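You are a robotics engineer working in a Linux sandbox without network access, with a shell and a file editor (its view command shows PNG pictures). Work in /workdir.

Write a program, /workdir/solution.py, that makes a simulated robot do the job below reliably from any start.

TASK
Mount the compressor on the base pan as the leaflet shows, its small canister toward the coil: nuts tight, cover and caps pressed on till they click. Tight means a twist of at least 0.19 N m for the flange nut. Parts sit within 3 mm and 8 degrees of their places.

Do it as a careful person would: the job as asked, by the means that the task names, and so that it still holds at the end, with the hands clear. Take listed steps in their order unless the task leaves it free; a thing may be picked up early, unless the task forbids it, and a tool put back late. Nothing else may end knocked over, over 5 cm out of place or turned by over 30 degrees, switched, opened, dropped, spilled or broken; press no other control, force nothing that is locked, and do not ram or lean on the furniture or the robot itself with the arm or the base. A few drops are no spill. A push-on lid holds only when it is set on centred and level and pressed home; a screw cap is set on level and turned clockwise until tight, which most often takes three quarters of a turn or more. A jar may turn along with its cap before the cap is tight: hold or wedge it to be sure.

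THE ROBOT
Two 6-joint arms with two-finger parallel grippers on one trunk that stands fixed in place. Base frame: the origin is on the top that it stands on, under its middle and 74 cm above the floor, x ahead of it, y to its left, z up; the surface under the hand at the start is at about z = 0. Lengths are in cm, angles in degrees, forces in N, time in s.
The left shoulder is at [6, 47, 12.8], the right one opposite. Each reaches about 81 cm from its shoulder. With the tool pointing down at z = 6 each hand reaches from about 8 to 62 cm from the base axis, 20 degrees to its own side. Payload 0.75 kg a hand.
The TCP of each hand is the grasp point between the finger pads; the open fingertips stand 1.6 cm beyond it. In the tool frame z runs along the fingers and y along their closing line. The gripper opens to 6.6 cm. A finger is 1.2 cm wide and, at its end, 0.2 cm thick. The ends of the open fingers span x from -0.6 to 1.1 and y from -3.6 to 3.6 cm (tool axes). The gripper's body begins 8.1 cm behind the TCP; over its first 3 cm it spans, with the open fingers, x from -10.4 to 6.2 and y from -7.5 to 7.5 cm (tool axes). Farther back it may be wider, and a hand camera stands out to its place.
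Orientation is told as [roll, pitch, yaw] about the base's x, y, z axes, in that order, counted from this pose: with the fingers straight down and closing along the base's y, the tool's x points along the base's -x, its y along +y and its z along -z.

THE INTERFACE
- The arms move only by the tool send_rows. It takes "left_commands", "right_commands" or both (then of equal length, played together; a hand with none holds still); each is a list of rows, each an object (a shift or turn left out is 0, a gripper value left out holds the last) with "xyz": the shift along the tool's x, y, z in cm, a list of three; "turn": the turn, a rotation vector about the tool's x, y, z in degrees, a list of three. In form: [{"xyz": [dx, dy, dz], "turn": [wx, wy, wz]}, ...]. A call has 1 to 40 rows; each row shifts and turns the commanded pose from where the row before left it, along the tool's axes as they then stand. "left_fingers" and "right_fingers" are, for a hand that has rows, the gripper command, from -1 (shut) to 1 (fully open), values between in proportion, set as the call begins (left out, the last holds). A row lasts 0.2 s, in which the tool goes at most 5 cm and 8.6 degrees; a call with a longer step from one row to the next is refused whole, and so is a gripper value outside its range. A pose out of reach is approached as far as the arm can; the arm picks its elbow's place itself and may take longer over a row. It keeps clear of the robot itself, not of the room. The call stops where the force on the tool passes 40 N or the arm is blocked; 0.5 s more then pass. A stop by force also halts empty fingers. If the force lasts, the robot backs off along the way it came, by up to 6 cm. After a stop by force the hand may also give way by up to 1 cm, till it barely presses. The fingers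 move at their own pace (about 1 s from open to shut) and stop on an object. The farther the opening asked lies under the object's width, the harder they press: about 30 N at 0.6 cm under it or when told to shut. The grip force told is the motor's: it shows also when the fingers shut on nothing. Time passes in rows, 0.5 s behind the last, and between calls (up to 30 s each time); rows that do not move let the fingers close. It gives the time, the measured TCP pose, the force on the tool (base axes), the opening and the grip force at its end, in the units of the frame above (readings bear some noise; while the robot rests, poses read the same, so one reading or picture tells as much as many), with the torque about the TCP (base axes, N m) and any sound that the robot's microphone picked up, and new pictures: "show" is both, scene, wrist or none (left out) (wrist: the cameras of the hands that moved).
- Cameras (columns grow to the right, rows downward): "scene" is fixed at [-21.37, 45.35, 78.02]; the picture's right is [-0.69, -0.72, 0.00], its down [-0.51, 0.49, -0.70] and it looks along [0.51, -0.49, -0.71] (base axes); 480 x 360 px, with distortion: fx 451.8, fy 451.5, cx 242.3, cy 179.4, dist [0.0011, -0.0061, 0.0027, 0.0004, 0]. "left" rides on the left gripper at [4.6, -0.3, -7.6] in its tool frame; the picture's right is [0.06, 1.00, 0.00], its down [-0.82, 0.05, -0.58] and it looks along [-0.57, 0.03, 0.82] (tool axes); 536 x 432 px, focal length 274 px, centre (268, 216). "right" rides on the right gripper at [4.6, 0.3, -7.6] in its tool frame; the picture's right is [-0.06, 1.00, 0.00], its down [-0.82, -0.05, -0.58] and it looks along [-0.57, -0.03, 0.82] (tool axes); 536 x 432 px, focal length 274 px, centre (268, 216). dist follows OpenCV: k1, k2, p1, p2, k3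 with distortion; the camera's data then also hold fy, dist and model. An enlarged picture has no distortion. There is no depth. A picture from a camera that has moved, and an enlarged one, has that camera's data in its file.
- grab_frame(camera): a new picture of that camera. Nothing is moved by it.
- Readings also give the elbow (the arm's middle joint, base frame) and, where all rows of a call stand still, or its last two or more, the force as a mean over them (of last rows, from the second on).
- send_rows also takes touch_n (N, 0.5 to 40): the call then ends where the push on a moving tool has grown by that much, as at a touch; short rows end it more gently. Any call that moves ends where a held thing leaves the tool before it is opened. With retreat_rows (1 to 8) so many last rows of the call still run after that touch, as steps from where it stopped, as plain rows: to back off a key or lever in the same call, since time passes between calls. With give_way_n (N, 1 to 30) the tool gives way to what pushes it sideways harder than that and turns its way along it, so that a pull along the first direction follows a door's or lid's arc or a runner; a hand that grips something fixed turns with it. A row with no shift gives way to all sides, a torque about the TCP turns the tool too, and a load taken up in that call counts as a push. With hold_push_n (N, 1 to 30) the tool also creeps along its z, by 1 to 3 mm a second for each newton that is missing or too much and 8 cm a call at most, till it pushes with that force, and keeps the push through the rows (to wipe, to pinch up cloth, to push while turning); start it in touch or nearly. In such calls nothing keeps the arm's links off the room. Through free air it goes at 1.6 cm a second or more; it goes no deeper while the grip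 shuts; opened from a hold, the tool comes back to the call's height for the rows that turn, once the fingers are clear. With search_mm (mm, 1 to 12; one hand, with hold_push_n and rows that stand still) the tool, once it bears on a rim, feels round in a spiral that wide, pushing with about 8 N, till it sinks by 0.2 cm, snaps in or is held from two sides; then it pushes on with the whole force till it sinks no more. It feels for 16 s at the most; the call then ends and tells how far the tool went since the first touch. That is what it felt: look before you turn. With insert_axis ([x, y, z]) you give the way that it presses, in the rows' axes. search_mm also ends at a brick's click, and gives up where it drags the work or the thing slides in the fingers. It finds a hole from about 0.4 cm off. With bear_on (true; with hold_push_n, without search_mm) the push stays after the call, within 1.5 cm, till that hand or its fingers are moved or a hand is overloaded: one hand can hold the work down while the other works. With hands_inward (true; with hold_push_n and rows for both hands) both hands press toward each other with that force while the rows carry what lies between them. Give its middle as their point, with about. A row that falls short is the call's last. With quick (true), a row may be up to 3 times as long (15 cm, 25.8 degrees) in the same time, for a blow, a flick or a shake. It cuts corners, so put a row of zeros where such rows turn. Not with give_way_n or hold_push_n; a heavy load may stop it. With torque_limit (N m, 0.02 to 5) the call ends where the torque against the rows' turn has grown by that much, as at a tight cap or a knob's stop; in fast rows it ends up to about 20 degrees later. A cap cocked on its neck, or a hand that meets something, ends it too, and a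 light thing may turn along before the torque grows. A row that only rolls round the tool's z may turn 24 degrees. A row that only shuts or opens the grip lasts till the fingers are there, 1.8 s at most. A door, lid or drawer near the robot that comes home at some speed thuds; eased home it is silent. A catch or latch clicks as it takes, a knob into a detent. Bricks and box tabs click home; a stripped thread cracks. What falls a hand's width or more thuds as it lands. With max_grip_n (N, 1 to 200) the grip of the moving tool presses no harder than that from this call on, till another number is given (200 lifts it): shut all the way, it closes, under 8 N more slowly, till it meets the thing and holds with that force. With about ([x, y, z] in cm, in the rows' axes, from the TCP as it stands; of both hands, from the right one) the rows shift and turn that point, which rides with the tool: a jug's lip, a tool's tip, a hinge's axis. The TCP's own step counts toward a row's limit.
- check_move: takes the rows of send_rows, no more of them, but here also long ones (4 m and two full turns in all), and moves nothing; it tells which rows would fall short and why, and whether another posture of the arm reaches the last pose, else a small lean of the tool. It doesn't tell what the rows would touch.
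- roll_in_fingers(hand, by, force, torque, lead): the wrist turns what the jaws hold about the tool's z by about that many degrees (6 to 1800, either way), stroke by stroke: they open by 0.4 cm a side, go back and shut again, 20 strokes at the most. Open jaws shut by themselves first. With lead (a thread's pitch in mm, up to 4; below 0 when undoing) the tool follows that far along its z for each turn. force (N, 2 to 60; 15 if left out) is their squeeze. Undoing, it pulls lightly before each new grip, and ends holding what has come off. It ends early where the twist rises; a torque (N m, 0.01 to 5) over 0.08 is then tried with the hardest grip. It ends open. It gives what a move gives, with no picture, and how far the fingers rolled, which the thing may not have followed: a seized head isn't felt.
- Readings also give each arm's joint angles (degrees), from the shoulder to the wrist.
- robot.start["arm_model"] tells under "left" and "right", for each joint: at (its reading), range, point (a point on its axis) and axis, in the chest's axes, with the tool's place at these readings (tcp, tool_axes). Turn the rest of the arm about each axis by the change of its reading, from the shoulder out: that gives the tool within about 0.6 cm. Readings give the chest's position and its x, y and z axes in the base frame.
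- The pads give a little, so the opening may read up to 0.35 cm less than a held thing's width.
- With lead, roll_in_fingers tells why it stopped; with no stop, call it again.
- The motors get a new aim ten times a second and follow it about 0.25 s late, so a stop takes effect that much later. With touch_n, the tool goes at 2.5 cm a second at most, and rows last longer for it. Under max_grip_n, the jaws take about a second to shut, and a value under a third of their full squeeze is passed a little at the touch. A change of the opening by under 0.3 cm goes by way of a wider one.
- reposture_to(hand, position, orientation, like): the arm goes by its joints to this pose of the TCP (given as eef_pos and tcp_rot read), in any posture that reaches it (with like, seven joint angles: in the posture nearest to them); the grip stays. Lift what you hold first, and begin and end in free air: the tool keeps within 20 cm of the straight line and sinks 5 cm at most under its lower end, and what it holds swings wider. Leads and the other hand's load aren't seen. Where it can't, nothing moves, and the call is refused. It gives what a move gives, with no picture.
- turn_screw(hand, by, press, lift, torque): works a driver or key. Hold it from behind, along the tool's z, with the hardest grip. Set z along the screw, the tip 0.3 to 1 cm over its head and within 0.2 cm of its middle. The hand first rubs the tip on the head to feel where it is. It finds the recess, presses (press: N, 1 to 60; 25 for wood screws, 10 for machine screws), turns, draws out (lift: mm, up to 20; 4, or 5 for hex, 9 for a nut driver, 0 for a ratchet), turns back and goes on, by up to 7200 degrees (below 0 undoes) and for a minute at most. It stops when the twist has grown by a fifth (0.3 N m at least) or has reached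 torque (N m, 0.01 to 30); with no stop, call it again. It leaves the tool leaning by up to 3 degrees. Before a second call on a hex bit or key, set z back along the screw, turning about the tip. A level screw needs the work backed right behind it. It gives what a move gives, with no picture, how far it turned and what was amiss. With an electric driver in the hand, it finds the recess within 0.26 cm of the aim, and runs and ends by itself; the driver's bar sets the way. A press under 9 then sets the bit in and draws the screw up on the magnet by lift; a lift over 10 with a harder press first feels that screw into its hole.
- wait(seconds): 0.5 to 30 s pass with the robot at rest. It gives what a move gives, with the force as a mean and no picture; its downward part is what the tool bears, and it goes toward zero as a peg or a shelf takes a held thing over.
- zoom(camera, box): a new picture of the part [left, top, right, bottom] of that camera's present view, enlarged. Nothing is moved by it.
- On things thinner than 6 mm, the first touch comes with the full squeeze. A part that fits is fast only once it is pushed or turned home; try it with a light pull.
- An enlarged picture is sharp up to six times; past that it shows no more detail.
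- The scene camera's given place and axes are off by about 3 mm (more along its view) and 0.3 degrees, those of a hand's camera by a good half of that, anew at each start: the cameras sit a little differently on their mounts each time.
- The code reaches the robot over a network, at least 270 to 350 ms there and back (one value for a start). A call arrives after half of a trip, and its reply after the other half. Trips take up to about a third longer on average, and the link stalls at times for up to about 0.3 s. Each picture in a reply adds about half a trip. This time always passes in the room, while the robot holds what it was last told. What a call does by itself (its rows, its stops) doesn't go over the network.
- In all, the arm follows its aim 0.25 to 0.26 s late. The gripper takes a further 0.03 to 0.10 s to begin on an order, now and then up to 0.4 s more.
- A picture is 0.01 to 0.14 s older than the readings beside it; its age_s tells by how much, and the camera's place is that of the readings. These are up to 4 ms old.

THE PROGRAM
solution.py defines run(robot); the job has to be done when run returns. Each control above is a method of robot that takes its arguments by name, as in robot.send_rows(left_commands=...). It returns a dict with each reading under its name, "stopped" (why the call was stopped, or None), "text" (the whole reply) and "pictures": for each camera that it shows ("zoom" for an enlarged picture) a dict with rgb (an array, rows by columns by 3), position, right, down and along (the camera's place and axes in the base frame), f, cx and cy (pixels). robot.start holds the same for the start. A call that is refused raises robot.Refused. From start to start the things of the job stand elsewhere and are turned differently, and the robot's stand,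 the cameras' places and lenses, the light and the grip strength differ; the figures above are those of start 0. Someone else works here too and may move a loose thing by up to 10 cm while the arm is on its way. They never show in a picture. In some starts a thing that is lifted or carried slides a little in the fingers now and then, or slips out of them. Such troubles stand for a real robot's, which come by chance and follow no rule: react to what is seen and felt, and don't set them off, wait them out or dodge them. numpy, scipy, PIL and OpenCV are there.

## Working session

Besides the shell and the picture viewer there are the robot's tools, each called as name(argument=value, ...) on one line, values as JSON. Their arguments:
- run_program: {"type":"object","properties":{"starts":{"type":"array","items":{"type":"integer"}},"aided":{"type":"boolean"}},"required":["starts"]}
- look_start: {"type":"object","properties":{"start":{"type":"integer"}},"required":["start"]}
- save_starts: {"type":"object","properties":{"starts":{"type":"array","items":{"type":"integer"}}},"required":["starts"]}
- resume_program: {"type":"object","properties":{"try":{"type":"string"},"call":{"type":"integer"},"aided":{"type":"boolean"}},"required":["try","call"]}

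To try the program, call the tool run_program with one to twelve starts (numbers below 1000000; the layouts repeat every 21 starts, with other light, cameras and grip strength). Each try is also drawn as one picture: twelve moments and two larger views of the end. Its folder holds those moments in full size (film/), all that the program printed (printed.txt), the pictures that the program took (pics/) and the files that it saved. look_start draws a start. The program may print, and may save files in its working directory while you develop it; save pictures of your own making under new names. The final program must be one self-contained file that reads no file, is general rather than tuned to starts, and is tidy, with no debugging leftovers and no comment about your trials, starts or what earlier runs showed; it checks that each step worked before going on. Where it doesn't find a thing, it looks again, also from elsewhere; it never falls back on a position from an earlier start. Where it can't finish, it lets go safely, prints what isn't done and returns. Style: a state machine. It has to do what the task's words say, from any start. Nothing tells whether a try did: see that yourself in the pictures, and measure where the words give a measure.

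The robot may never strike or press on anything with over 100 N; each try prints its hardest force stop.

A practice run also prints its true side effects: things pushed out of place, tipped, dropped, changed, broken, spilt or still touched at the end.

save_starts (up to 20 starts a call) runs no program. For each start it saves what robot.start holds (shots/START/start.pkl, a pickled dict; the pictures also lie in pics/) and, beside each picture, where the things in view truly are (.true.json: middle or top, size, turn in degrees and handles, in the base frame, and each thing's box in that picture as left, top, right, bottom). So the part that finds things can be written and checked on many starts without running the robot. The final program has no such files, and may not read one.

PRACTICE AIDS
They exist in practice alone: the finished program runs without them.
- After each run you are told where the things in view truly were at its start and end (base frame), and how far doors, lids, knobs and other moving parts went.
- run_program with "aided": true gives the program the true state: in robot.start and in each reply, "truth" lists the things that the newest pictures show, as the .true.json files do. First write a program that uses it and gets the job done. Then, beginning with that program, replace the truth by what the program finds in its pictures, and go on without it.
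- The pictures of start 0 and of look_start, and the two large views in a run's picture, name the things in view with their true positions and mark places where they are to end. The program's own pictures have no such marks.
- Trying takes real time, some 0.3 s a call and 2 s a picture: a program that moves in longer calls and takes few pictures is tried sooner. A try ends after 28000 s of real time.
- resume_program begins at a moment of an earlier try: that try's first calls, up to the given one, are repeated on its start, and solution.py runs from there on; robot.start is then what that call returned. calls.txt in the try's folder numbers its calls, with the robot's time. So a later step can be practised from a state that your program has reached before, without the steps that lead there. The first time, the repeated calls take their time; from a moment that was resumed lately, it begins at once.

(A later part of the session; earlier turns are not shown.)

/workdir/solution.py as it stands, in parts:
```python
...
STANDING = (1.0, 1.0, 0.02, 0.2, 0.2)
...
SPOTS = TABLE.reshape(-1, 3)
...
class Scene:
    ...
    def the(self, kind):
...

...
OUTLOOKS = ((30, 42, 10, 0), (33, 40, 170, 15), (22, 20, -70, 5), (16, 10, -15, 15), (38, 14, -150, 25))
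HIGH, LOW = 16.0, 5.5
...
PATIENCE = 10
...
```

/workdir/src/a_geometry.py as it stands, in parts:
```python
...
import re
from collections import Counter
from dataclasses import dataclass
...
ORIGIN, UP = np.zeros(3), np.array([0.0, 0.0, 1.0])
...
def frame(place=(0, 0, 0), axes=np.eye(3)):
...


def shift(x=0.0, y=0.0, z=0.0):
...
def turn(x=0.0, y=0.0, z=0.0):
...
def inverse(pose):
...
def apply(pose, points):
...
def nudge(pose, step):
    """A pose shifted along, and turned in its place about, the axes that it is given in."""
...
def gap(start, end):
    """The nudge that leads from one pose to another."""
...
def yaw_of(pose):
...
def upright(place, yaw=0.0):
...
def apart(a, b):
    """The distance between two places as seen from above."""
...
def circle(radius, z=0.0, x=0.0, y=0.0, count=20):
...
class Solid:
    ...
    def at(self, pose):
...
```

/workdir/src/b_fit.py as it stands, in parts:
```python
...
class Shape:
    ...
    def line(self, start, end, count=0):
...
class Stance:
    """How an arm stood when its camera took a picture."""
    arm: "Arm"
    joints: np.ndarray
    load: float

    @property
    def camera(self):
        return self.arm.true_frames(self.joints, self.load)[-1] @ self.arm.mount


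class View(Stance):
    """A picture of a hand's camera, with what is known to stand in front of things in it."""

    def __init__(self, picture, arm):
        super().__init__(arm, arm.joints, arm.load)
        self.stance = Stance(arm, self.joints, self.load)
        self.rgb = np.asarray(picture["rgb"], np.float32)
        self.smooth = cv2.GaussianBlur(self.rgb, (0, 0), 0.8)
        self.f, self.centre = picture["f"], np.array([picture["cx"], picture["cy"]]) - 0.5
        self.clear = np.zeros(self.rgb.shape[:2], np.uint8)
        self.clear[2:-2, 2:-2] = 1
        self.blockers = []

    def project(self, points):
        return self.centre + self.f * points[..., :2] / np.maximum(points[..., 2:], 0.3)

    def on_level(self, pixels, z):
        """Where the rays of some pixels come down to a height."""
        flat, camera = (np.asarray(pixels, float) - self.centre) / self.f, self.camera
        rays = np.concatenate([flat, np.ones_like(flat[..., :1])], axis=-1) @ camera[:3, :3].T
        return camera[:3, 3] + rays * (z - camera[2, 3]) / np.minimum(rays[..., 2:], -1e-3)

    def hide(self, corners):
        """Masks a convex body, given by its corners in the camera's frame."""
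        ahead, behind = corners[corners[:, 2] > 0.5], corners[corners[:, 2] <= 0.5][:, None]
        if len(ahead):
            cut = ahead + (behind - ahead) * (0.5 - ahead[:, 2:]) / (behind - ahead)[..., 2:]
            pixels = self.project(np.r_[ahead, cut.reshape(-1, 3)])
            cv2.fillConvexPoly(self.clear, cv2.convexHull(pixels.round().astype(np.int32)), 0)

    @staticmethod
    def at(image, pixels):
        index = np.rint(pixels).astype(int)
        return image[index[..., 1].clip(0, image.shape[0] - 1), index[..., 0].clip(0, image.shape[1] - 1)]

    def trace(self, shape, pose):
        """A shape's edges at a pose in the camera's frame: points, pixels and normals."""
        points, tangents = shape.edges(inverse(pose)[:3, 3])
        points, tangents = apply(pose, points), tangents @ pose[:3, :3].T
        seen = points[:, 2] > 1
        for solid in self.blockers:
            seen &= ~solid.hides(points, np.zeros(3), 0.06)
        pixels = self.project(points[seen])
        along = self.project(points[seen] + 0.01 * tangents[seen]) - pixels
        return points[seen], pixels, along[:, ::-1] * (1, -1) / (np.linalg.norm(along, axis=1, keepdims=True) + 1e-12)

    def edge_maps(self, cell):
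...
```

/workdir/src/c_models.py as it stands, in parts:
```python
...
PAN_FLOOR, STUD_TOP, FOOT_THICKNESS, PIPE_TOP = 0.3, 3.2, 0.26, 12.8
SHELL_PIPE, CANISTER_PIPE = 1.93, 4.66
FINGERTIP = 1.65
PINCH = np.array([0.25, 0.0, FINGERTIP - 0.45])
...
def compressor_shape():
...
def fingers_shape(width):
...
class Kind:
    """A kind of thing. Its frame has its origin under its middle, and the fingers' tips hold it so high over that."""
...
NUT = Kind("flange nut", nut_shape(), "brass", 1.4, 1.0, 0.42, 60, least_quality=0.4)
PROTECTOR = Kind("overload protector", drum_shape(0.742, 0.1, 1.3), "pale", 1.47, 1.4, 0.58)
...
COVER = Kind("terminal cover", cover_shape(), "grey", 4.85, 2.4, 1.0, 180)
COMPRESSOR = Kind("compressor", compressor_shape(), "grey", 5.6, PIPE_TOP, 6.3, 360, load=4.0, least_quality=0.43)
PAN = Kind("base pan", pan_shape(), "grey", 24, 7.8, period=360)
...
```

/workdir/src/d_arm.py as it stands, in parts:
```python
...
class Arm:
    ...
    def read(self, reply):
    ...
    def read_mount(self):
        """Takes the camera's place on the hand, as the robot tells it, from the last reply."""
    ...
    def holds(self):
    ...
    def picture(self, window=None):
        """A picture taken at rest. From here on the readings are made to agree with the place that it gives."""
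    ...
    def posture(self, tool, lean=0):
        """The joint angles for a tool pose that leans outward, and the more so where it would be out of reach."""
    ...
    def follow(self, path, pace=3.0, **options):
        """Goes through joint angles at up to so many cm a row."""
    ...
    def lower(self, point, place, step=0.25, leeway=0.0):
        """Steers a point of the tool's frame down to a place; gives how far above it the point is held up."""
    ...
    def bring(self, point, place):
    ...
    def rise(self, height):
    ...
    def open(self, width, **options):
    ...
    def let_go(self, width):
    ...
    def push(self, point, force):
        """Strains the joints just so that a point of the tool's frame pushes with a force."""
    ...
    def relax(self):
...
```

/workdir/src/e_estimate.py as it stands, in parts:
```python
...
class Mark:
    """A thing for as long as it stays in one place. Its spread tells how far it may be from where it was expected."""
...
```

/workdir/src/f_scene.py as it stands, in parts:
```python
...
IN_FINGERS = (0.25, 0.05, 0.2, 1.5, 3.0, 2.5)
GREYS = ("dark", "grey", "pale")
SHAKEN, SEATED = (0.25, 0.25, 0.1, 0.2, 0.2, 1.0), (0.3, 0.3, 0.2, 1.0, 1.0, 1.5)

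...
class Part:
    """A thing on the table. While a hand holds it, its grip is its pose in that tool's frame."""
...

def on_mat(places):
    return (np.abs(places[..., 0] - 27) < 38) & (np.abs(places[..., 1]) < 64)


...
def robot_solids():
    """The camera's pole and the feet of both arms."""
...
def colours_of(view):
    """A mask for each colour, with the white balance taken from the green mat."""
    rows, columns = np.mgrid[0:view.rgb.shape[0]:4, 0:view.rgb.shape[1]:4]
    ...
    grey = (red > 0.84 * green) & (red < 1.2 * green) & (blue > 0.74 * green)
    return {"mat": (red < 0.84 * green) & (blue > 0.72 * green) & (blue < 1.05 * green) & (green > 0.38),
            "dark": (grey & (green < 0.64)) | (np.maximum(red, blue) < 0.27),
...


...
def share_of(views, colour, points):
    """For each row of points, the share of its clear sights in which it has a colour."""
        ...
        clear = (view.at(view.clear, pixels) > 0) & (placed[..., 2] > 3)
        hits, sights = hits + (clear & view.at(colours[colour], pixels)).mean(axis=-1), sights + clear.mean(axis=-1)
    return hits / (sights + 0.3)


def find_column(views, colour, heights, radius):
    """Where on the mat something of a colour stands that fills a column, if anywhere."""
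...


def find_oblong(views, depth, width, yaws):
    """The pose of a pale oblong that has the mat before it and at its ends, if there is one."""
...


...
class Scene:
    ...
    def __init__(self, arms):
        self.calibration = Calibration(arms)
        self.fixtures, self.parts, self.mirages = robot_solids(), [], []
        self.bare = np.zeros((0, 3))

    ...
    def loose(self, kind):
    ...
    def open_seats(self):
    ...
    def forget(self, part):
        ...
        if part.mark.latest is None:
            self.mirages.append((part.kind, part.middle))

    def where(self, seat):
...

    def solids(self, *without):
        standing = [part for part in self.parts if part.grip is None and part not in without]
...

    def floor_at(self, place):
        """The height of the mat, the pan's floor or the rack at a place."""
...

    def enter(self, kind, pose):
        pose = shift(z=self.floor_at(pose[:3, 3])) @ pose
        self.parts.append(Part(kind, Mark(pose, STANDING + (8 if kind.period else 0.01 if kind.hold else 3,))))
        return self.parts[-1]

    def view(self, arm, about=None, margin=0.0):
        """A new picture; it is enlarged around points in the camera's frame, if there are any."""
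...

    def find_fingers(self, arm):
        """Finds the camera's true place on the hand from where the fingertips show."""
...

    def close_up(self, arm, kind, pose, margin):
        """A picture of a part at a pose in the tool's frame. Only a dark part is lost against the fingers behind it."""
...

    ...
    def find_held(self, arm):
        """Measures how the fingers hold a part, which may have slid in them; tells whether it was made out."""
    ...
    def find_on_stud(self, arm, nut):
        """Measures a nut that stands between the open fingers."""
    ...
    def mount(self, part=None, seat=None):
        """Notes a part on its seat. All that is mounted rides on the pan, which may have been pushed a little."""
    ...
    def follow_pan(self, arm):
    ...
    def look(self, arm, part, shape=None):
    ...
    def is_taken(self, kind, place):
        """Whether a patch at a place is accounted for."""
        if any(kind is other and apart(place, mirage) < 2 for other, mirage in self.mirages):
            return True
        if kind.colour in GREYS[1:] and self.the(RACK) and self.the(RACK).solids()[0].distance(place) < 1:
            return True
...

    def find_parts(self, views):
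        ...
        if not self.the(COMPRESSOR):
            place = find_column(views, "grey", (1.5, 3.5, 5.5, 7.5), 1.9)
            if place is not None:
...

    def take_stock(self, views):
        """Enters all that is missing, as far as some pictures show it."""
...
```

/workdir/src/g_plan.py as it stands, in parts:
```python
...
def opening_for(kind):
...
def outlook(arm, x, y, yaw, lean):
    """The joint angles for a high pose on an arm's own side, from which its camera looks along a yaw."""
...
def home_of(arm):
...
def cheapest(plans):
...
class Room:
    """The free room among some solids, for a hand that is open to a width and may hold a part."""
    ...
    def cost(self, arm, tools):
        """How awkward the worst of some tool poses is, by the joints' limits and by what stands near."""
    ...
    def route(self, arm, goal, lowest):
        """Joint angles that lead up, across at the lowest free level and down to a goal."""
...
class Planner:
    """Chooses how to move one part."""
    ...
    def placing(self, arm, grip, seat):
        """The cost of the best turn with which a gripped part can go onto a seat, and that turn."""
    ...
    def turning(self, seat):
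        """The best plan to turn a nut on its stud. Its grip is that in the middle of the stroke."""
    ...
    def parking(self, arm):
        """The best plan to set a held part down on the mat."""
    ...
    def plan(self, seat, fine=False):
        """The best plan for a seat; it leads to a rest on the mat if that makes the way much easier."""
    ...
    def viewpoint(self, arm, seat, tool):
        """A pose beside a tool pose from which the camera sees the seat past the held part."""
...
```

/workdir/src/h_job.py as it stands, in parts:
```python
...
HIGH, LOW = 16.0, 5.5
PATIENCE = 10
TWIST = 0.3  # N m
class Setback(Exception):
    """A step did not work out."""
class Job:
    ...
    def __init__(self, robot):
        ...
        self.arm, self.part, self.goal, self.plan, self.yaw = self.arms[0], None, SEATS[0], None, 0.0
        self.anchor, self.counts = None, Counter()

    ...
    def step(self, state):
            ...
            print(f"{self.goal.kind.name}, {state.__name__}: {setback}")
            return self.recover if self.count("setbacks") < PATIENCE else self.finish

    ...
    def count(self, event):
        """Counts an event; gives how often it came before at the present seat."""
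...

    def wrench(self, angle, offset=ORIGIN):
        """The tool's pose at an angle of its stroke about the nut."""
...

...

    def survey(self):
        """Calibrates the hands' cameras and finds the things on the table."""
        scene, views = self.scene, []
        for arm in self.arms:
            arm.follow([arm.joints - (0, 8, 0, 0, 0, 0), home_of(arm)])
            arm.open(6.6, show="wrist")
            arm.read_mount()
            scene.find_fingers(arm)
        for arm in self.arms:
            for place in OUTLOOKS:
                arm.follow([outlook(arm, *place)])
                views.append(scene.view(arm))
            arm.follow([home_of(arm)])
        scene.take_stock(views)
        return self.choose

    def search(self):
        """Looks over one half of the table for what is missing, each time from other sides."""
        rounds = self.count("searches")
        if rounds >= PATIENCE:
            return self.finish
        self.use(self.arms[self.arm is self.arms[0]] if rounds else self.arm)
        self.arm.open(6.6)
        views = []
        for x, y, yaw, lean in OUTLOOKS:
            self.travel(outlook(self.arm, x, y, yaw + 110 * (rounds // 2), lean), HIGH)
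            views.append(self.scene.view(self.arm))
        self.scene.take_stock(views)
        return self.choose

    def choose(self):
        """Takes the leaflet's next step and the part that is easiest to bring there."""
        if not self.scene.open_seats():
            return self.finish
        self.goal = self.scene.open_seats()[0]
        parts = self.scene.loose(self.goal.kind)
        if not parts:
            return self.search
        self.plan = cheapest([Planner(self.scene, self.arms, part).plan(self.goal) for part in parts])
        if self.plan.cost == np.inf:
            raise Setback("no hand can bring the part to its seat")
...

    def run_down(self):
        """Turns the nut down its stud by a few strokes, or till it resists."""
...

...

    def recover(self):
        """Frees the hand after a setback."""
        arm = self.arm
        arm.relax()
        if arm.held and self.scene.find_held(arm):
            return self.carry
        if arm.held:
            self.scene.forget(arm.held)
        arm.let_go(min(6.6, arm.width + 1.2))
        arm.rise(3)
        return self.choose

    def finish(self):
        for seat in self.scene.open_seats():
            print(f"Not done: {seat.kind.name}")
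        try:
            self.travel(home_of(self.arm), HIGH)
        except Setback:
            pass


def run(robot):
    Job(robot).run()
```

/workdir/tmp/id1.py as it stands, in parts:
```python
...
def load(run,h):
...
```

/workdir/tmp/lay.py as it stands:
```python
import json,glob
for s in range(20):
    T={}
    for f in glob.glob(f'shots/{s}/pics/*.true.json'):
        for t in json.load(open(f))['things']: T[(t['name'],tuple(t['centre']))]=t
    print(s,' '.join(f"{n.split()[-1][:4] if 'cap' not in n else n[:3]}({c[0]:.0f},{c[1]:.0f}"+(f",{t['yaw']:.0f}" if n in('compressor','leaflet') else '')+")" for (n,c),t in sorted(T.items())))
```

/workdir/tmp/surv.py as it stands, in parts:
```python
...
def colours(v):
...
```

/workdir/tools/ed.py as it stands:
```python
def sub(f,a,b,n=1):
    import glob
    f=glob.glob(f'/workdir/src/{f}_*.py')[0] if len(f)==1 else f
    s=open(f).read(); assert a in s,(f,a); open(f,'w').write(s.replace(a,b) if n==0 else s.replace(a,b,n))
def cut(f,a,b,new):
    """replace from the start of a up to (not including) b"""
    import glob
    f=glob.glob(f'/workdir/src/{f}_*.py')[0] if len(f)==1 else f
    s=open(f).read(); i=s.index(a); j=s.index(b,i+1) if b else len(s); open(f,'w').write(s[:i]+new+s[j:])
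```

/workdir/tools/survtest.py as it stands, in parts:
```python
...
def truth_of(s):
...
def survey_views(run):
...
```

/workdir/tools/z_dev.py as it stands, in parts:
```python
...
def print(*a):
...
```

```bash
cd /workdir && cat tools/survtest.py tools/ck.py && ls runs | tail -30 | tr '\n' ' ' && python3 tmp/lay.py | head -50
```

```text
exec(open('/workdir/tools/ck.py').read())
def truth_of(s):
    T={}
    for f in glob.glob(f'/workdir/shots/{s}/pics/*.true.json'):
        for t in json.load(open(f))['things']: T[(t['name'],tuple(t['centre']))]=t
    for f in glob.glob('/workdir/runs/*/truth.pkl'):
        if int(f.split('start')[1].split('/')[0])%21==s:
            for t in pickle.load(open(f,'rb')): T[(t['name'],tuple(t['centre']))]=t
    U=[]
    for t in T.values():
        if not any(u['name']==t['name'] and apart(u['centre'],t['centre'])<.5 for u in U): U.append(t)
    return U
def survey_views(run):
    job=load_ck(sorted(glob.glob(f'/workdir/runs/{run}/ck_*choose.pkl'))[0]); pm=pic_map(run); n0=int(sorted(glob.glob(f'/workdir/runs/{run}/ck_*choose.pkl'))[0].split('ck_')[1][:4])
    for a in job.arms: a.errors=a.errors*0
    scene=Scene(job.arms)
    return scene,[view_of(pm[n],job.arms['right' in pm[n]],6.6) for n in sorted(pm) if n<=n0]
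def score(run):
    scene,views=survey_views(run); scene.take_stock(views); T=truth_of(int(run.split('start')[1])%21); out=[]
    pan=[t for t in T if t['name']=='base pan'][0]
    if not scene.the(PAN): return run,'NO PAN'
    off=(scene.the(PAN).pose[:3,3]-pan['centre'])*(1,1,0); used=set()
    for t in T:
        if t['name']=='leaflet':
            p=scene.the(LEAFLET); e=gap(upright(np.array(t['centre'])*(1,1,0)+off,t['yaw']+90)@shift(-9.65),p.pose) if p else np.ones(6)*99
            if np.abs(e).max()>1.2: out.append(f"leaflet {e[[0,1,5]].round(1)} {bool(p and p.mark.latest)}")
            continue
        if t['name'] in('nut driver',):
            d=min(s.distance(np.array(t['centre'])*(1,1,.5)+off) for s in scene.fixtures)
            if d>0: out.append(f"MISS {t['name']} {d:.1f}")
            continue
        c=[p for p in scene.parts if p.kind.name.split()[-1] in t['name'] and ('cap' not in t['name'] or p.kind.name[:3]==t['name'][:3])]
        p=min(c,key=lambda p:apart(p.middle-off,t['centre']),default=None)
        if p is None or apart(p.middle-off,t['centre'])>2.5: out.append(f"MISS {t['name']} {t['centre'][:2]}")
        else:
            used.add(p)
            if apart(p.middle-off,t['centre'])>1.6: out.append(f"far {t['name']} {apart(p.middle-off,t['centre']):.1f}")
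            if p.kind in(COMPRESSOR,RACK) and not p.mark.latest: out.append('unfit '+p.kind.name)
    out+=[f"FALSE {p.kind.name} {p.middle[:2].round()}" for p in scene.parts if p not in used and p.kind.hold]
    r=scene.the(RACK); out+=[] if r and r.mark.latest and apart(r.middle-off,np.array(pan['centre'])+(-7,-25,0))<1.5 else ['RACK?']
    return run,out
if __name__=='__main__' and len(sys.argv)>1:
    import multiprocessing as mp
    runs=[p.split('/')[-1] for a in sys.argv[1:] for p in sorted(glob.glob('/workdir/runs/'+a))]
    cv2.setNumThreads(1)
    for r in mp.Pool(2).imap(score,runs): print(*r)
exec(open('/workdir/tools/dev.py').read())
import json
def load_ck(path,robot=None):
    names={n:v for n,v in globals().items() if isinstance(v,(Kind,type))}; names.update({f"seat{i}":s for i,s in enumerate(SEATS)}); names['robot']=robot
    class U(pickle.Unpickler):
        def persistent_load(s,n): return names[n]
    return U(open(glob.glob(path)[0],'rb')).load()[0]
def load_pic(path):
    path=glob.glob(path)[0]; d=json.load(open(path[:-4]+'.json')); d['rgb']=np.array(Image.open(path).convert('RGB')); return d
def view_of(path,arm,width=None):
    p=load_pic(path); arm.joints=joints_at(frame(-arm.shoulder)@camera_of(p)@inverse(arm.told_mount)); v=View(p,arm)
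    for c in finger_corners(width or arm.width): v.hide(apply(inverse(arm.mount),swollen(c,.05)))
    return v
def pic_map(run):
    """call number -> picture path (grab_frame / zoom calls)"""
    calls=[int(l.split()[0]) for l in open(f'/workdir/runs/{run}/calls.txt') if l.split()[-1] in ('grab_frame','zoom')]
    pics=sorted(glob.glob(f'/workdir/runs/{run}/pics/*.png'),key=lambda p:int(p.split('/')[-1].split('_')[0]))
    return dict(zip(calls[::-1],pics[::-1]))
036_start1 036_start4 036_start8 037_start8 038_start8 039_start8 040_start0 040_start1 040_start10 040_start12 040_start14 040_start2 040_start3 040_start4 040_start5 040_start6 040_start7 040_start9 041_start21 041_start22 041_start23 041_start24 041_start25 041_start26 041_start27 041_start28 041_start29 041_start30 041_start31 041_start32 0 pan(31,0) blu(24,33) comp(38,28,152) nut(32,-24) nut(47,-4) driv(33,-39) prot(6,9) red(23,19) grom(18,-3) grom(18,-37) grom(27,-43) cove(16,5)
1 pan(31,0) blu(45,36) comp(30,25,-49) nut(14,-33) nut(15,-15) nut(38,-22) leaf(64,-8,-84) driv(33,-39) prot(36,38) red(47,11) grom(9,-3) grom(17,-25) grom(30,-28) cove(46,28)
2 pan(31,-5) blu(29,32) comp(36,21,74) nut(12,-31) nut(29,-23) nut(45,-19) leaf(61,4,-97) driv(33,-44) prot(19,25) red(25,33) grom(12,-26) grom(28,-43) grom(42,-32) cove(47,36)
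3 blu(20,44) comp(20,24,97) nut(43,-24) nut(44,-0) nut(45,-29) driv(33,-39) prot(40,33) red(42,20) grom(17,-10) grom(45,-12) cove(35,24)
4 pan(26,-5) blu(23,17) comp(36,26,84) nut(15,-32) nut(38,-26) nut(38,-31) leaf(54,-9,-92) driv(28,-44) prot(19,36) red(10,5) grom(8,-34) grom(11,-17) grom(21,11) cove(33,44)
5 pan(31,0) blu(4,21) comp(29,26,-90) nut(14,-29) nut(20,-17) nut(25,-24) leaf(58,9,-101) driv(33,-39) prot(42,22) red(8,14) grom(22,-42) grom(30,-25) grom(44,-22) cove(31,44)
6 pan(31,-10) blu(48,17) comp(8,21,-83) nut(16,-26) nut(21,-25) nut(26,-47) leaf(66,-10,-88) driv(33,-49) prot(55,21) red(42,15) grom(35,-27) grom(44,-22) grom(48,-14) cove(30,26)
7 pan(26,-5) blu(30,16) comp(34,36,154) nut(8,-22) nut(36,-42) nut(38,-22) leaf(58,-4,-86) driv(28,-44) prot(40,19) red(33,11) grom(8,-9) grom(8,-35) grom(40,-34) cove(14,19)
8 pan(31,0) blu(32,43) comp(29,25,-174) nut(17,-17) nut(31,-20) nut(31,-34) leaf(61,-11,-81) driv(33,-39) prot(18,41) red(37,38) grom(9,-18) grom(14,-29) grom(14,-3) cove(12,13)
9 pan(31,10) blu(20,38) comp(9,22,130) nut(12,-11) nut(15,-16) nut(37,-9) driv(33,-29) prot(30,31) red(43,35) grom(29,-14) grom(45,23) cove(38,59)
10 pan(31,-5) blu(25,17) comp(10,15,168) nut(18,-1) nut(18,-25) nut(47,-40) leaf(56,-2,-90) driv(33,-44) prot(38,27) red(32,34) grom(12,-15) grom(12,-10) grom(32,-27) cove(35,18)
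11 pan(31,-10) blu(48,12) comp(30,14,112) nut(8,-15) nut(43,-26) nut(48,-18) leaf(63,-21,-87) driv(33,-49) prot(16,23) red(17,17) grom(14,-9) grom(30,-29) grom(31,-38) cove(37,29)
12 pan(31,-5) comp(22,20,8) nut(15,5) nut(38,-26) nut(45,-18) leaf(66,-8,-90) prot(34,30) red(33,12) grom(32,-22) grom(47,4) grom(53,-33) cove(50,13)
13 pan(31,0) blu(31,46) comp(29,27,28) nut(37,-21) nut(46,-10) leaf(63,0,-81) driv(33,-39) prot(47,28) red(50,29) grom(14,-10) grom(15,-15) grom(17,-36) cove(48,44)
14 pan(21,-5) blu(19,25) comp(10,21,-91) nut(27,-23) nut(36,3) nut(37,-15) leaf(51,-5,-90) driv(23,-44) prot(21,30) red(38,21) grom(-3,-15) grom(6,-22) grom(20,-26) cove(22,13)
15 pan(26,-5) blu(17,27) comp(37,24,-99) nut(11,-2) nut(24,-26) nut(30,-22) leaf(60,-6,-86) driv(28,-44) prot(10,4) red(28,10) grom(6,-31) grom(31,-36) cove(6,29)
16 pan(31,0) blu(33,36) comp(25,24,-165) nut(27,-37) nut(38,-28) nut(45,-9) leaf(60,-3,-93) driv(33,-39) prot(21,36) red(44,5) grom(9,-27) grom(31,-24) grom(32,-17) cove(38,30)
17 blu(21,46) comp(24,25,-61) nut(13,-32) nut(13,-8) nut(14,-3) driv(33,-39) prot(48,21) red(38,42) grom(35,-17) grom(42,-19) grom(46,-6) cove(45,34)
18 pan(31,-10) blu(10,-8) comp(30,13,108) nut(6,-25) nut(44,-41) nut(46,-23) leaf(65,-7,-93) driv(33,-49) prot(30,31) red(41,22) grom(17,-8) grom(28,-48) grom(31,-27) cove(11,13)
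19 pan(31,0) blu(4,11) comp(40,20,-88) nut(18,-10) nut(36,-30) nut(48,-1) leaf(63,-8,-84) driv(33,-39) prot(33,44) red(44,35) grom(15,-20) grom(32,-34) grom(39,-25) cove(28,26)
```

View /workdir/start0/pics/000_scene.png

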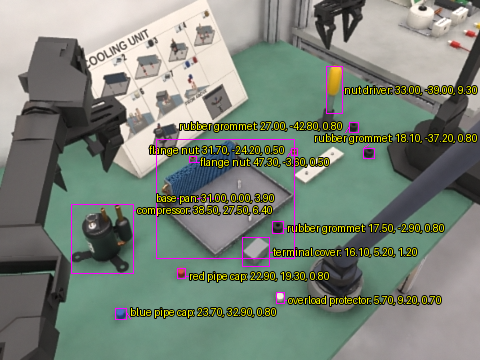

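```bash
cd /workdir && cat > tmp/colmaps.py <<'EOF'
import sys; sys.argv=sys.argv[:1]
exec(open('/workdir/tools/survtest.py').read())
def maps(run):
    scene,views=survey_views(run); got={}
    def fp(views):
        col=SPOTS[:, None] + np.concatenate([circle(1.9, z, count=5) for z in (1.5,3.5,5.5,7.5)])
        got.update(dark=share_of(views,'dark',col),grey=share_of(views,'grey',col),matc=share_of(views,'mat',col),pale=share_of(views,'pale',col),ring=share_of(views,'mat',SPOTS[:,None]+circle(9,count=8)))
    scene.find_parts=fp; scene.take_stock(views)
    T=truth_of(int(run.split('start')[1])%21); got['true']=[t for t in T if t['name']=='compressor'][0]['centre']
    return run,got
import multiprocessing as mp
cv2.setNumThreads(1)
runs=[p.split('/')[-1] for p in sorted(glob.glob('/workdir/runs/04[01]_*'))]
pickle.dump(dict(mp.Pool(2).map(maps,runs)),open('/workdir/tmp/colmaps.pkl','wb'))
EOF
time python3 tmp/colmaps.py
cat > tmp/colscore.py <<'EOF'
exec(open('/workdir/tools/dev.py').read())
M=pickle.load(open('/workdir/tmp/colmaps.pkl','rb'))
for run,g in M.items():
    d=np.linalg.norm(SPOTS[:,:2]-g['true'][:2],axis=1); s=(g['dark']+g['grey'])/2*np.minimum(1,.5+g['ring'])*(np.abs(SPOTS[:,1])<57)*(SPOTS[:,0]>-3)
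    i=np.where(d<3,s,0).argmax(); j=np.where(d>7,s,0).argmax()
    print(run,' '.join(f"{k[0]}{g[k][i]:.2f}" for k in('dark','grey','pale','ring')),f"{s[i]:.2f} | {SPOTS[j,:2]}",' '.join(f"{k[0]}{g[k][j]:.2f}" for k in('dark','grey','pale','ring')),f"{s[j]:.2f}")
EOF
python3 tmp/colscore.py
```

```text
040_start0 d0.65 g0.79 p0.06 r0.87 0.72 | [ 24. -20.] d0.00 g0.66 p0.66 r0.82 0.33
040_start1 d0.57 g0.79 p0.12 r0.88 0.68 | [31. 32.] d0.38 g0.43 p0.02 r0.80 0.40
040_start10 d0.74 g0.81 p0.02 r0.83 0.78 | [ 3. 18.] d0.46 g0.58 p0.08 r0.64 0.52
040_start12 d0.51 g0.85 p0.22 r0.90 0.68 | [23. 27.] d0.40 g0.46 p0.04 r0.75 0.43
040_start14 d0.84 g0.88 p0.02 r0.77 0.86 | [64. 56.] d0.34 g0.84 p0.24 r0.42 0.54
040_start2 d0.69 g0.80 p0.04 r0.84 0.75 | [13. 50.] d0.36 g0.36 p0.00 r0.81 0.36
040_start3 d0.72 g0.84 p0.03 r0.88 0.78 | [17. 30.] d0.45 g0.48 p0.00 r0.67 0.47
040_start4 d0.64 g0.78 p0.04 r0.85 0.71 | [32. 32.] d0.35 g0.40 p0.01 r0.63 0.37
040_start5 d0.65 g0.83 p0.10 r0.79 0.74 | [31. 34.] d0.29 g0.44 p0.04 r0.59 0.36
040_start6 d0.79 g0.81 p0.02 r0.81 0.80 | [35. 56.] d0.59 g0.59 p0.00 r0.60 0.59
040_start7 d0.47 g0.80 p0.20 r0.89 0.64 | [ 19. -26.] d0.00 g0.66 p0.66 r0.77 0.33
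040_start9 d0.86 g0.86 p0.00 r0.80 0.86 | [ 57. -54.] d0.29 g0.83 p0.47 r0.55 0.56
041_start21 d0.64 g0.79 p0.06 r0.90 0.72 | [ 24. -20.] d0.00 g0.65 p0.65 r0.83 0.33
041_start22 d0.59 g0.78 p0.13 r0.88 0.68 | [30. 33.] d0.33 g0.44 p0.08 r0.69 0.39
041_start23 d0.61 g0.83 p0.09 r0.86 0.72 | [ 23. -24.] d0.00 g0.68 p0.68 r0.80 0.34
041_start24 d0.70 g0.85 p0.05 r0.89 0.77 | [17. 30.] d0.42 g0.49 p0.01 r0.61 0.45
041_start25 d0.66 g0.78 p0.04 r0.88 0.72 | [33. 33.] d0.34 g0.38 p0.02 r0.58 0.36
041_start26 d0.64 g0.78 p0.08 r0.80 0.71 | [32. 33.] d0.35 g0.42 p0.04 r0.55 0.38
041_start27 d0.80 g0.86 p0.00 r0.82 0.83 | [43. 56.] d0.29 g0.59 p0.00 r0.51 0.44
041_start28 d0.56 g0.85 p0.15 r0.91 0.70 | [64. 54.] d0.24 g0.41 p0.03 r0.61 0.33
041_start29 d0.66 g0.78 p0.04 r0.86 0.72 | [ 24. -22.] d0.00 g0.66 p0.66 r0.83 0.33
041_start30 d0.84 g0.84 p0.00 r0.76 0.84 | [ 59. -54.] d0.23 g0.83 p0.53 r0.55 0.53
041_start31 d0.77 g0.84 p0.07 r0.80 0.80 | [ 4. 20.] d0.58 g0.62 p0.04 r0.64 0.60
041_start32 d0.74 g0.82 p0.04 r0.83 0.78 | [43. 56.] d0.53 g0.57 p0.00 r0.64 0.55
real	1m14.337s
user	2m14.181s
sys	0m1.064s
```

```bash
cd /workdir && grep -h "PRINT" runs/040_*/log.txt | grep -v "PRINT off" | sed 's/^\[[^]]*\] PRINT //' | sort | uniq -c | sort -rn | head -30; grep -h -B1 "PRINT off" runs/040_*/log.txt | grep -v "^--" | paste - - | sed -E 's/.*fit ([a-z ]+) q([0-9.]+) shown([0-9.]+).*PRINT off/\1 \2 \3/' | sort | awk '{k=$1; c[k]++; if (c[k]<=7) print}' | cut -c1-110
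```

```text
     11 flange nut, insert: the part does not go onto its seat
     10 overload protector, insert: the part does not go onto its seat
      5 terminal cover, insert: the part does not go onto its seat
      5 grommet, approach: the part is not where it was seen
      5 flange nut, carry: there is no free way
      3 red cap, align: the seat is not where it was seen
      3 flange nut, approach: there is no free way
      2 no click
      2 grommet, grasp: the fingers did not get round the part
      2 flange nut, choose: no hand can bring the part to its seat
      2 flange nut, carry: the part sits badly in the fingers
      2 flange nut, approach: no hand can bring the part to its seat
      2 compressor, approach: the part is not where it was seen
      1 terminal cover, approach: the part is not where it was seen
      1 overload protector, grasp: the fingers did not get round the part
      1 grommet, grasp: the part is not under the hand
      1 flange nut, straddle: there is no free way
      1 flange nut, check: the part is not where it was set down
      1 flange nut, carry: the arm was stopped on its way
      1 flange nut, approach: the part is not where it was seen
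      1 compressor, align: the part is not in the fingers
blue cap 0.64 1.00 [-0.8  -0.19  0.86  0.81 -1.01 -0.56]
compressor 0.69 0.95 [ 0.08 -0.01  0.1  -1.03 -0.58  0.24]
compressor 0.70 0.90 [-0.1  -0.06  0.17 -0.27  0.4  -0.74]
compressor 0.71 0.93 [ 0.   -0.06  0.1   0.07  0.23 -0.56]
compressor 0.71 0.94 [-0.07 -0.04 -0.01  0.25  0.11 -0.54]
compressor 0.73 0.92 [ 0.01 -0.03  0.03  0.25  0.36 -0.37]
compressor 0.73 0.96 [ 0.    0.1  -0.03  0.11  0.15 -0.73]
compressor 0.74 0.88 [-0.02 -0.01  0.12 -0.09  0.24 -0.65]
flange nut 0.55 1.00 [-0.03 -0.02  0.47  0.75 -1.03  0.67]
flange nut 0.57 1.00 [-0.05 -0.07  0.41  1.32  2.64  1.62]
flange nut 0.59 1.00 [-0.02  0.03  0.56 -2.91  0.36  0.24]
flange nut 0.60 1.00 [ 0.    0.08 -0.04 -1.   -0.22 -0.47]
flange nut 0.60 1.00 [ 0.02  0.03  0.52  0.01 -4.77  0.43]
flange nut 0.60 1.00 [ 0.1   0.34 -0.01  1.21 -0.49 -1.35]
flange nut 0.61 1.00 [ 0.17  0.04 -0.48 -0.68  1.09  0.13]
grommet 0.75 0.89 [ 0.07  0.01  0.12  0.38 -0.34  0.02]
grommet 0.75 0.90 [-0.    0.01  0.11  0.18 -0.43 -0.53]
grommet 0.77 0.90 [-0.04  0.06  0.13  0.18  0.15  0.25]
grommet 0.78 0.88 [ 0.01  0.09  0.05  0.28 -0.6   0.08]
grommet 0.78 0.90 [-0.06  0.05  0.11  0.24 -0.24 -1.09]
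grommet 0.79 0.89 [ 0.03  0.08  0.18  0.27 -0.13 -0.38]
grommet 0.80 0.90 [ 0.04  0.02  0.12 -0.02  0.02  0.17]
overload protector 0.74 1.00 [ 0.08  0.19  0.65  7.36 -1.39 -0.93]
overload protector 0.88 1.00 [ 0.12 -0.06  0.13 -1.27 -1.24 -0.13]
overload protector 1.00 0.99 [ 0.21 -0.11  2.18 -1.9   1.26  0.33]
terminal cover 0.80 0.98 [ 0.01  0.    0.47  0.42  0.22 -0.81]
terminal cover 0.89 1.00 [ 0.27  0.16 -0.46  3.57 -3.78 -0.84]
```

```bash
cd /workdir && cat > tmp/e70.py <<'EOF'
exec(open('/workdir/tools/ed.py').read())
# ---- finder
sub('c','COMPRESSOR = Kind("compressor", compressor_shape(), "grey"','COMPRESSOR = Kind("compressor", compressor_shape(), "dim"')
sub('f','GREYS = ("dark", "grey", "pale")\n','GREYS = ("dark", "dim", "grey", "pale")\n')
cut('f','    return {"mat":','            "pale"','''    black = np.maximum(red, blue) < 0.27
    return {"mat": (red < 0.84 * green) & (blue > 0.72 * green) & (blue < 1.05 * green) & (green > 0.38),
            "dark": black | (grey & (green < 0.64)),
            "dim": np.where(green < 0.64, 1, 0.5) * (black | grey),
            "grey": black | grey,
''')
sub('f','(clear & view.at(colours[colour], pixels))','(clear * view.at(colours[colour], pixels))')
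cut('f','def find_column','def find_oblong','''def find_column(views, colour, heights, radius, mirages=()):
    """Where on the mat something of a colour stands that fills a column, if anywhere."""
    shares = share_of(views, colour, SPOTS[:, None] + np.concatenate([circle(radius, z, count=5) for z in heights]))
    shares *= np.minimum(1, 0.5 + share_of(views, "mat", SPOTS[:, None] + circle(9, count=8)))
    shares *= on_mat(SPOTS, 7) * np.all([np.linalg.norm((SPOTS - place)[:, :2], axis=1) > 4 for place in mirages], axis=0)
    near = np.linalg.norm(SPOTS - SPOTS[shares.argmax()], axis=1) < 4
    return SPOTS[near & (shares > 0.9 * shares.max())].mean(axis=0) if shares.max() > 0.4 else None


''')
cut('f','def on_mat','TABLE =','''def on_mat(places, rim=0):
    return (np.abs(places[..., 0] - 27) < 38 - rim) & (np.abs(places[..., 1]) < 64 - rim)


''')
sub('f','if kind.colour in GREYS[1:] and','if kind in (COVER, PROTECTOR) and')
sub('f','find_column(views, "grey", (1.5, 3.5, 5.5, 7.5), 1.9)','find_column(views, COMPRESSOR.colour, (1.5, 3.5, 5.5, 7.5), 1.9, self.mirages[COMPRESSOR])')
sub('f','robot_solids(), [], []','robot_solids(), [], defaultdict(list)')
sub('f','self.mirages.append((part.kind, part.middle))','self.mirages[part.kind].append(part.middle)')
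sub('f','if any(kind is other and apart(place, mirage) < 2 for other, mirage in self.mirages):','if any(apart(place, mirage) < 2 for mirage in self.mirages[kind]):')
sub('a','from collections import Counter','from collections import Counter, defaultdict\nfrom contextlib import suppress')
cut('f','    def find_fingers','    def close_up','''    @staticmethod
    def find_fingers(arm):
        """Finds the camera's true place on the hand from where the fingertips show."""
        covariance = np.diag([0.15, 0.15, 0.3, 0.2, 0.2, 0.2]) ** 2
        fit = View(arm.picture(), arm).fit(fingers_shape(arm.width), [inverse(arm.told_mount)], covariance)
        if fit.quality > 0.7:
            arm.mount = inverse(fit.pose)

''')
sub('f','''    def solids(self, *without):''','''    def sits(self, part, seat):
        """Whether a part is on a seat; a nut may be anywhere on its thread."""
        offset = apply(inverse(self.where(seat)), part.pose[:3, 3])
        return apart(offset, ORIGIN) < 0.35 and offset[2] < (seat.mouth if seat.threaded else min(0.6, 0.8 * seat.mouth))

    def solids(self, *without):''')
sub('f','''    def enter(self, kind, pose):
        pose = shift(z=self.floor_at(pose[:3, 3])) @ pose
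        self.parts.append(Part(kind, Mark(pose, STANDING + (8 if kind.period else 0.01 if kind.hold else 3,))))
''','''    def standing(self, kind, pose):
        """The mark for a thing that stands on whatever is under a pose."""
        pose = upright((*pose[:2, 3], self.floor_at(pose[:3, 3])), yaw_of(pose))
        return Mark(pose, STANDING + (8 if kind.period else 0.01 if kind.hold else 3,))

    def enter(self, kind, pose):
        self.parts.append(Part(kind, self.standing(kind, pose)))
''')
sub('c','SHELL_PIPE, CANISTER_PIPE = 1.93, 4.66\n','SHELL_PIPE, CANISTER_PIPE, THREAD = 1.93, 4.66, 0.7\n')

# ---- job
sub('h','PATIENCE = 10','PATIENCE = 12')
sub('h','if self.count("setbacks") < PATIENCE else','if self.count("setbacks") < PATIENCE + 3 else')
cut('h','    @property\n    def planner','    def wrench','''    @property
    def setbacks(self):
        return self.counts[self.goal, "setbacks"]

    @property
    def target(self):
        return self.scene.where(self.plan.seat) @ turn(z=self.yaw)

    def planner(self, part=None):
        return Planner(self.scene, self.arms, part or self.part, self.setbacks)

    def adopt(self, plan):
        if plan.cost == np.inf:
            raise Setback("no hand has the reach and the room for it")
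        self.plan, self.part = plan, plan.part

    def travel(self, goal, lowest):
        path = Room(self.scene.solids(), self.arm.width, self.arm.held).route(self.arm, goal, lowest)
        if path is None:
            raise Setback("there is no free way")
        if not self.arm.follow(path):
            raise Setback("the arm was stopped on its way")

    def travel_to(self, tool, lowest=HIGH):
        near = apart(tool[:3, 3], self.arm.tool[:3, 3]) < 5
        self.travel(self.arm.posture(tool), 0.0 if near else lowest)

    def use(self, arm):
        if arm is not self.arm:
            self.travel(home_of(self.arm), HIGH)
        self.arm = arm

    def glances(self):
        """Pauses for a look from where the hand is, and then from higher up and other sides."""
        yield
        tool, room = self.arm.tool, Room(self.scene.solids(), self.arm.width, self.arm.held)
        for lift, yaw in ((1.5, 30), (1.5, -30), (3, 0)):
            pose = nudge(tool, np.r_[lift * UP, yaw * UP])
            if room.cost(self.arm, [pose]) < np.inf:
                self.travel_to(pose)
                yield

    def measure_grip(self):
        """Makes sure that the fingers hold the part; tells whether it could also be seen how."""
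        seen = self.scene.find_held(self.arm)
        if not self.arm.holds:
            raise Setback("the part has left the fingers")
        return seen

''')
cut('h','    def survey','    def run_down','''    def survey(self):
        """Calibrates the hands' cameras and finds the things on the table."""
        scene, views = self.scene, []
        for arm in self.arms:
            arm.follow([arm.joints - (0, 8, 0, 0, 0, 0), home_of(arm)])
            arm.open(6.6, show="wrist")
            arm.read_mount()
        for arm in self.arms:
            for place in OUTLOOKS:
                if arm.mount is arm.told_mount:
                    scene.find_fingers(arm)
                arm.follow([outlook(arm, *place)])
                views.append(scene.view(arm))
            arm.follow([home_of(arm)])
        scene.take_stock(views)
        return self.choose

    def search(self):
        """Looks over one half of the table for what is missing, each time from other sides."""
        rounds, views = self.count("searches"), []
        if rounds >= PATIENCE:
            return self.finish
        if rounds == PATIENCE // 2:
            self.scene.mirages.clear()
        self.use(self.arms[self.arm is self.arms[0]] if rounds else self.arm)
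        self.arm.open(6.6)
        for x, y, yaw, lean in OUTLOOKS + ((27, 2, 0, 20),):
            with suppress(Setback):
                self.travel(outlook(self.arm, x, y, yaw + 110 * (rounds // 2), lean), HIGH)
                views.append(self.scene.view(self.arm))
        self.scene.take_stock(views)
        return self.choose

    def choose(self):
        """Takes the leaflet's next step and the part that is easiest to bring there."""
        scene = self.scene
        self.goal = next(iter(scene.open_seats()), self.goal)
        if not scene.open_seats() or self.setbacks >= PATIENCE:
            return self.finish
        parts = scene.loose(self.goal.kind)
        if not (parts and scene.the(PAN) and scene.the(COMPRESSOR)):
            return self.search
        self.part = next((part for part in parts if self.goal.threaded and scene.sits(part, self.goal)), None)
        if self.part:
            return self.straddle
        self.adopt(cheapest([self.planner(part).plan(self.goal) for part in parts]))
        return self.approach

    def approach(self):
        """Goes over the part and measures it, till the plan for it holds."""
        self.use(self.plan.arm)
        arm, part = self.arm, self.part
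        above = shift(z=max(6, part.kind.height - part.kind.hold + 2))
        hover = above @ part.pose @ inverse(self.plan.grip)
        arm.open(6.6)
        self.travel_to(hover)
        if not any(self.scene.look(arm, part) for _ in self.glances()):
            self.scene.forget(part)
            raise Setback("the part is not where it was seen")
        self.adopt(self.planner().plan(self.goal))
        change = gap(hover, above @ part.pose @ inverse(self.plan.grip))
        settled = self.plan.arm is arm and np.linalg.norm(change / np.repeat([2, 12], 3)) < 1
        return self.grasp if settled or self.count("approaches") % 4 == 3 else self.approach

    def grasp(self):
        self.use(self.plan.arm)
        arm, part, grip = self.arm, self.part, self.plan.grip
        above = min(part.kind.height - part.kind.hold, 2.6) + 0.7
        arm.open(opening_for(part.kind))
        self.travel_to(shift(z=above + 0.5) @ part.pose @ inverse(grip))
        if not self.scene.look(arm, part):
            raise Setback("the part is not under the hand")
        pinch = apply(part.pose @ inverse(grip), PINCH)
        pose, part.mark = part.pose, Mark(part.pose, TOUCHED)
        arm.bring(PINCH, pinch + (above + 0.4) * UP)
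        if arm.lower(PINCH, pinch, 0.45) > 0.25 or apart(apply(arm.tool, PINCH), pinch) > 0.25:
            raise Setback("the fingers did not get round the part")
        arm.open(0)
        if not -0.45 < arm.width - part.kind.width < 0.1:
            raise Setback("the fingers missed the part")
        part.grip, arm.held = inverse(arm.tool) @ pose, part
        part.grip[1, 3] = 0
        self.measure_grip()
        return self.carry

    def carry(self):
        arm, part = self.arm, self.part
        arm.load = part.kind.load
        arm.rise(2.5)
        self.measure_grip()
        planner = self.planner()
        if self.regrip or planner.placing(arm, part.grip, self.plan.seat)[0] == np.inf:
            self.regrip = False
            self.adopt(planner.parking(arm))
        seat = self.plan.seat
        self.yaw = planner.placing(arm, part.grip, seat)[1]
        tool = shift(z=seat.mouth + 1.5) @ self.target @ inverse(part.grip)
        self.travel_to(planner.viewpoint(arm, seat, tool) if seat.host else tool, LOW + part.kind.hold)
        return self.align

    def align(self):
        """Measures the part and its seat from close by, and turns the part to suit."""
        scene, arm, part, seat = self.scene, self.arm, self.part, self.plan.seat
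        for _ in range(4):
            if seat.host and not any(scene.look(arm, scene.the(seat.host), seat.landmark) for _ in self.glances()):
                arm.rise(8)
                scene.follow_pan(arm)
                raise Setback("the seat is not where it was seen")
            if not self.measure_grip() and seat.host:
                raise Setback("the part does not show in the fingers")
            pose = arm.tool @ part.grip
            miss = gap(pose, self.target)[3:]
            if np.linalg.norm(miss / (1.5, 1.5, 0.5 if part.kind is COMPRESSOR else 1.5)) < 1:
                break
            arm.follow(arm.line(arm.tool, frame(pose[:3, 3], self.target) @ inverse(part.grip)))
        return self.insert

    def insert(self):
        """Lowers the part onto its seat. Where it was held up at the mouth twice, it is tried close beside."""
        arm, seat, point, tries = self.arm, self.plan.seat, self.part.grip[:3, 3], self.count("insertions")
        place = self.target[:3, 3] + circle(0.1 * (tries > 1), count=5)[2 * tries % 5]
        inside, arm.clicked = max(0, seat.mouth - 0.5), False
        arm.bring(point, place + (seat.mouth + 1.2) * UP)
        arm.lower(point, place + (seat.mouth + 0.3) * UP)
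        if inside + arm.lower(point, place + inside * UP, 0.2) > seat.mouth - 0.12 and seat.host:
            raise Setback("the part does not go onto its seat")
        if not seat.threaded and arm.lower(point, place - 0.1 * UP, 0.3, 0.05) > 0.5 and not seat.clicks:
            raise Setback("the part does not go down")
        return self.press if seat.clicks else self.release

    def press(self):
        for force in (8, 12, 16, 20):
            self.arm.push(self.part.grip[:3, 3], -force * UP)
            if self.arm.clicked:
                return self.release
        raise Setback("the part does not click")

    def release(self):
        arm, part, seat = self.arm, self.part, self.plan.seat
        arm.relax()
        if seat.host:
            part.mark = Mark(shift(z=seat.threaded * THREAD) @ self.target, SEATED)
        else:
            part.mark = self.scene.standing(part.kind, arm.tool @ part.grip)
        arm.let_go(opening_for(part.kind))
        arm.rise(3)
        return self.check if seat.host else self.choose

    def check(self):
        """Makes sure that the part has stayed on its seat: by ear if it clicked, else by eye."""
        scene, arm, part, seat = self.scene, self.arm, self.part, self.plan.seat
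        for _ in self.glances():
            if seat.host is COMPRESSOR and not seat.clicks:
                scene.look(arm, scene.the(COMPRESSOR), seat.landmark)
            if arm.clicked if seat.clicks else scene.look(arm, part) and scene.sits(part, seat):
                break
        else:
            raise Setback("the part is not on its seat")
        if seat.threaded:
            return self.straddle
        scene.mount(part, seat)
        return self.choose

    def straddle(self):
        """Brings the open fingers round a nut that sits on its stud."""
        self.adopt(self.planner().turning(self.goal))
        self.use(self.plan.arm)
        arm, nut, point, self.yaw = self.arm, self.part, self.plan.grip[:3, 3], 0.0
        arm.open(opening_for(NUT))
        self.travel_to(self.wrench(0, 1.6 * UP))
        if not self.scene.find_on_stud(arm, nut):
            if not any(self.scene.look(arm, nut) for _ in self.glances()) and self.count("misses") % 3 == 2:
                self.scene.forget(nut)
            raise Setback("the nut does not show on its stud")
        self.anchor = nut.pose[:3, 3]
        arm.bring(point, self.anchor + 1.4 * UP)
        if arm.lower(point, self.anchor, 0.45) > 0.25:
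            raise Setback("the fingers did not get round the nut")
        return self.run_down

''')
cut('h','    def recover','def run(robot)','''    def recover(self):
        """Frees the hand after a setback. A part that it still holds is tried again, or set down for a new grip."""
        scene, arm = self.scene, self.arm
        arm.relax()
        if scene.the(PAN):
            scene.mount()
        if arm.holds:
            self.regrip = self.count("retries") % 3 == 2 or self.setbacks >= PATIENCE
            return self.carry
        if arm.held:
            scene.parts.remove(arm.held)
        arm.let_go(min(6.6, arm.width + 1.2))
        arm.rise(3)
        return self.choose

    def finish(self):
        """Tells what is not done, sets down what is still held, and takes the hand away."""
        arm = self.arm
        for seat in self.scene.open_seats():
            print(f"Not done: {seat.kind.name}")
        with suppress(Setback, self.robot.Refused):
            if arm.holds:
                point = arm.held.grip[:3, 3]
                arm.lower(point, apply(arm.tool, point) * (1, 1, 0), 0.45)
            arm.let_go(min(6.6, arm.width + 1.2))
            self.travel(home_of(arm), HIGH)


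''')
sub('h','self.anchor, self.counts = None, Counter()','self.anchor, self.regrip, self.counts = None, False, Counter()')
sub('f','SHAKEN, SEATED = (0.25, 0.25, 0.1, 0.2, 0.2, 1.0), (0.3, 0.3, 0.2, 1.0, 1.0, 1.5)','''SHAKEN = (0.25, 0.25, 0.1, 0.2, 0.2, 1.0)
SEATED = (0.3, 0.3, 0.2, 1.0, 1.0, 1.5)
TOUCHED = (0.5, 0.5, 0.1, 0.5, 0.5, 7.0)''')
EOF
python3 tmp/e70.py && grep -h "STATE carry" runs/040_*/log.txt | sed -E 's/.*STATE carry (.*) (left|right) w([0-9.]+).*/\1:\3/' | sort | awk -F: '{a[$1]=a[$1]" "$2} END{for(k in a) print k, a[k]}'
```

```text
red cap  1.33 1.33 1.33
compressor  5.5 5.5 5.51 5.51 5.52 5.52 5.52 5.53 5.53 5.54 5.54 5.55 5.57
overload protector  1.32 1.33 1.35 1.35 1.35 1.35 1.35 1.35 1.36 1.36 1.37 1.38 1.38
flange nut  1.18 1.2 1.2 1.2 1.2 1.2 1.2 1.2 1.21 1.21 1.21 1.21 1.21 1.21 1.22 1.22 1.22 1.22 1.22 1.22 1.22 1.22 1.22 1.22 1.22 1.22 1.22 1.23 1.23 1.23 1.23 1.23 1.23 1.23 1.23 1.23 1.24 1.24 1.24 1.29 1.53 1.55 1.57
terminal cover  4.74 4.74 4.74 4.74 4.74 4.76 4.76
grommet  2.19 2.19 2.2 2.2 2.21 2.22 2.22 2.23 2.23 2.23 2.23 2.23 2.23 2.24 2.24 2.25 2.25 2.25 2.26 2.26 2.27 2.27 2.28 2.29 2.29 2.29 2.29 2.29 2.3 2.3 2.3 2.3 2.3 2.3 2.31 2.32
blue cap  1.53
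```

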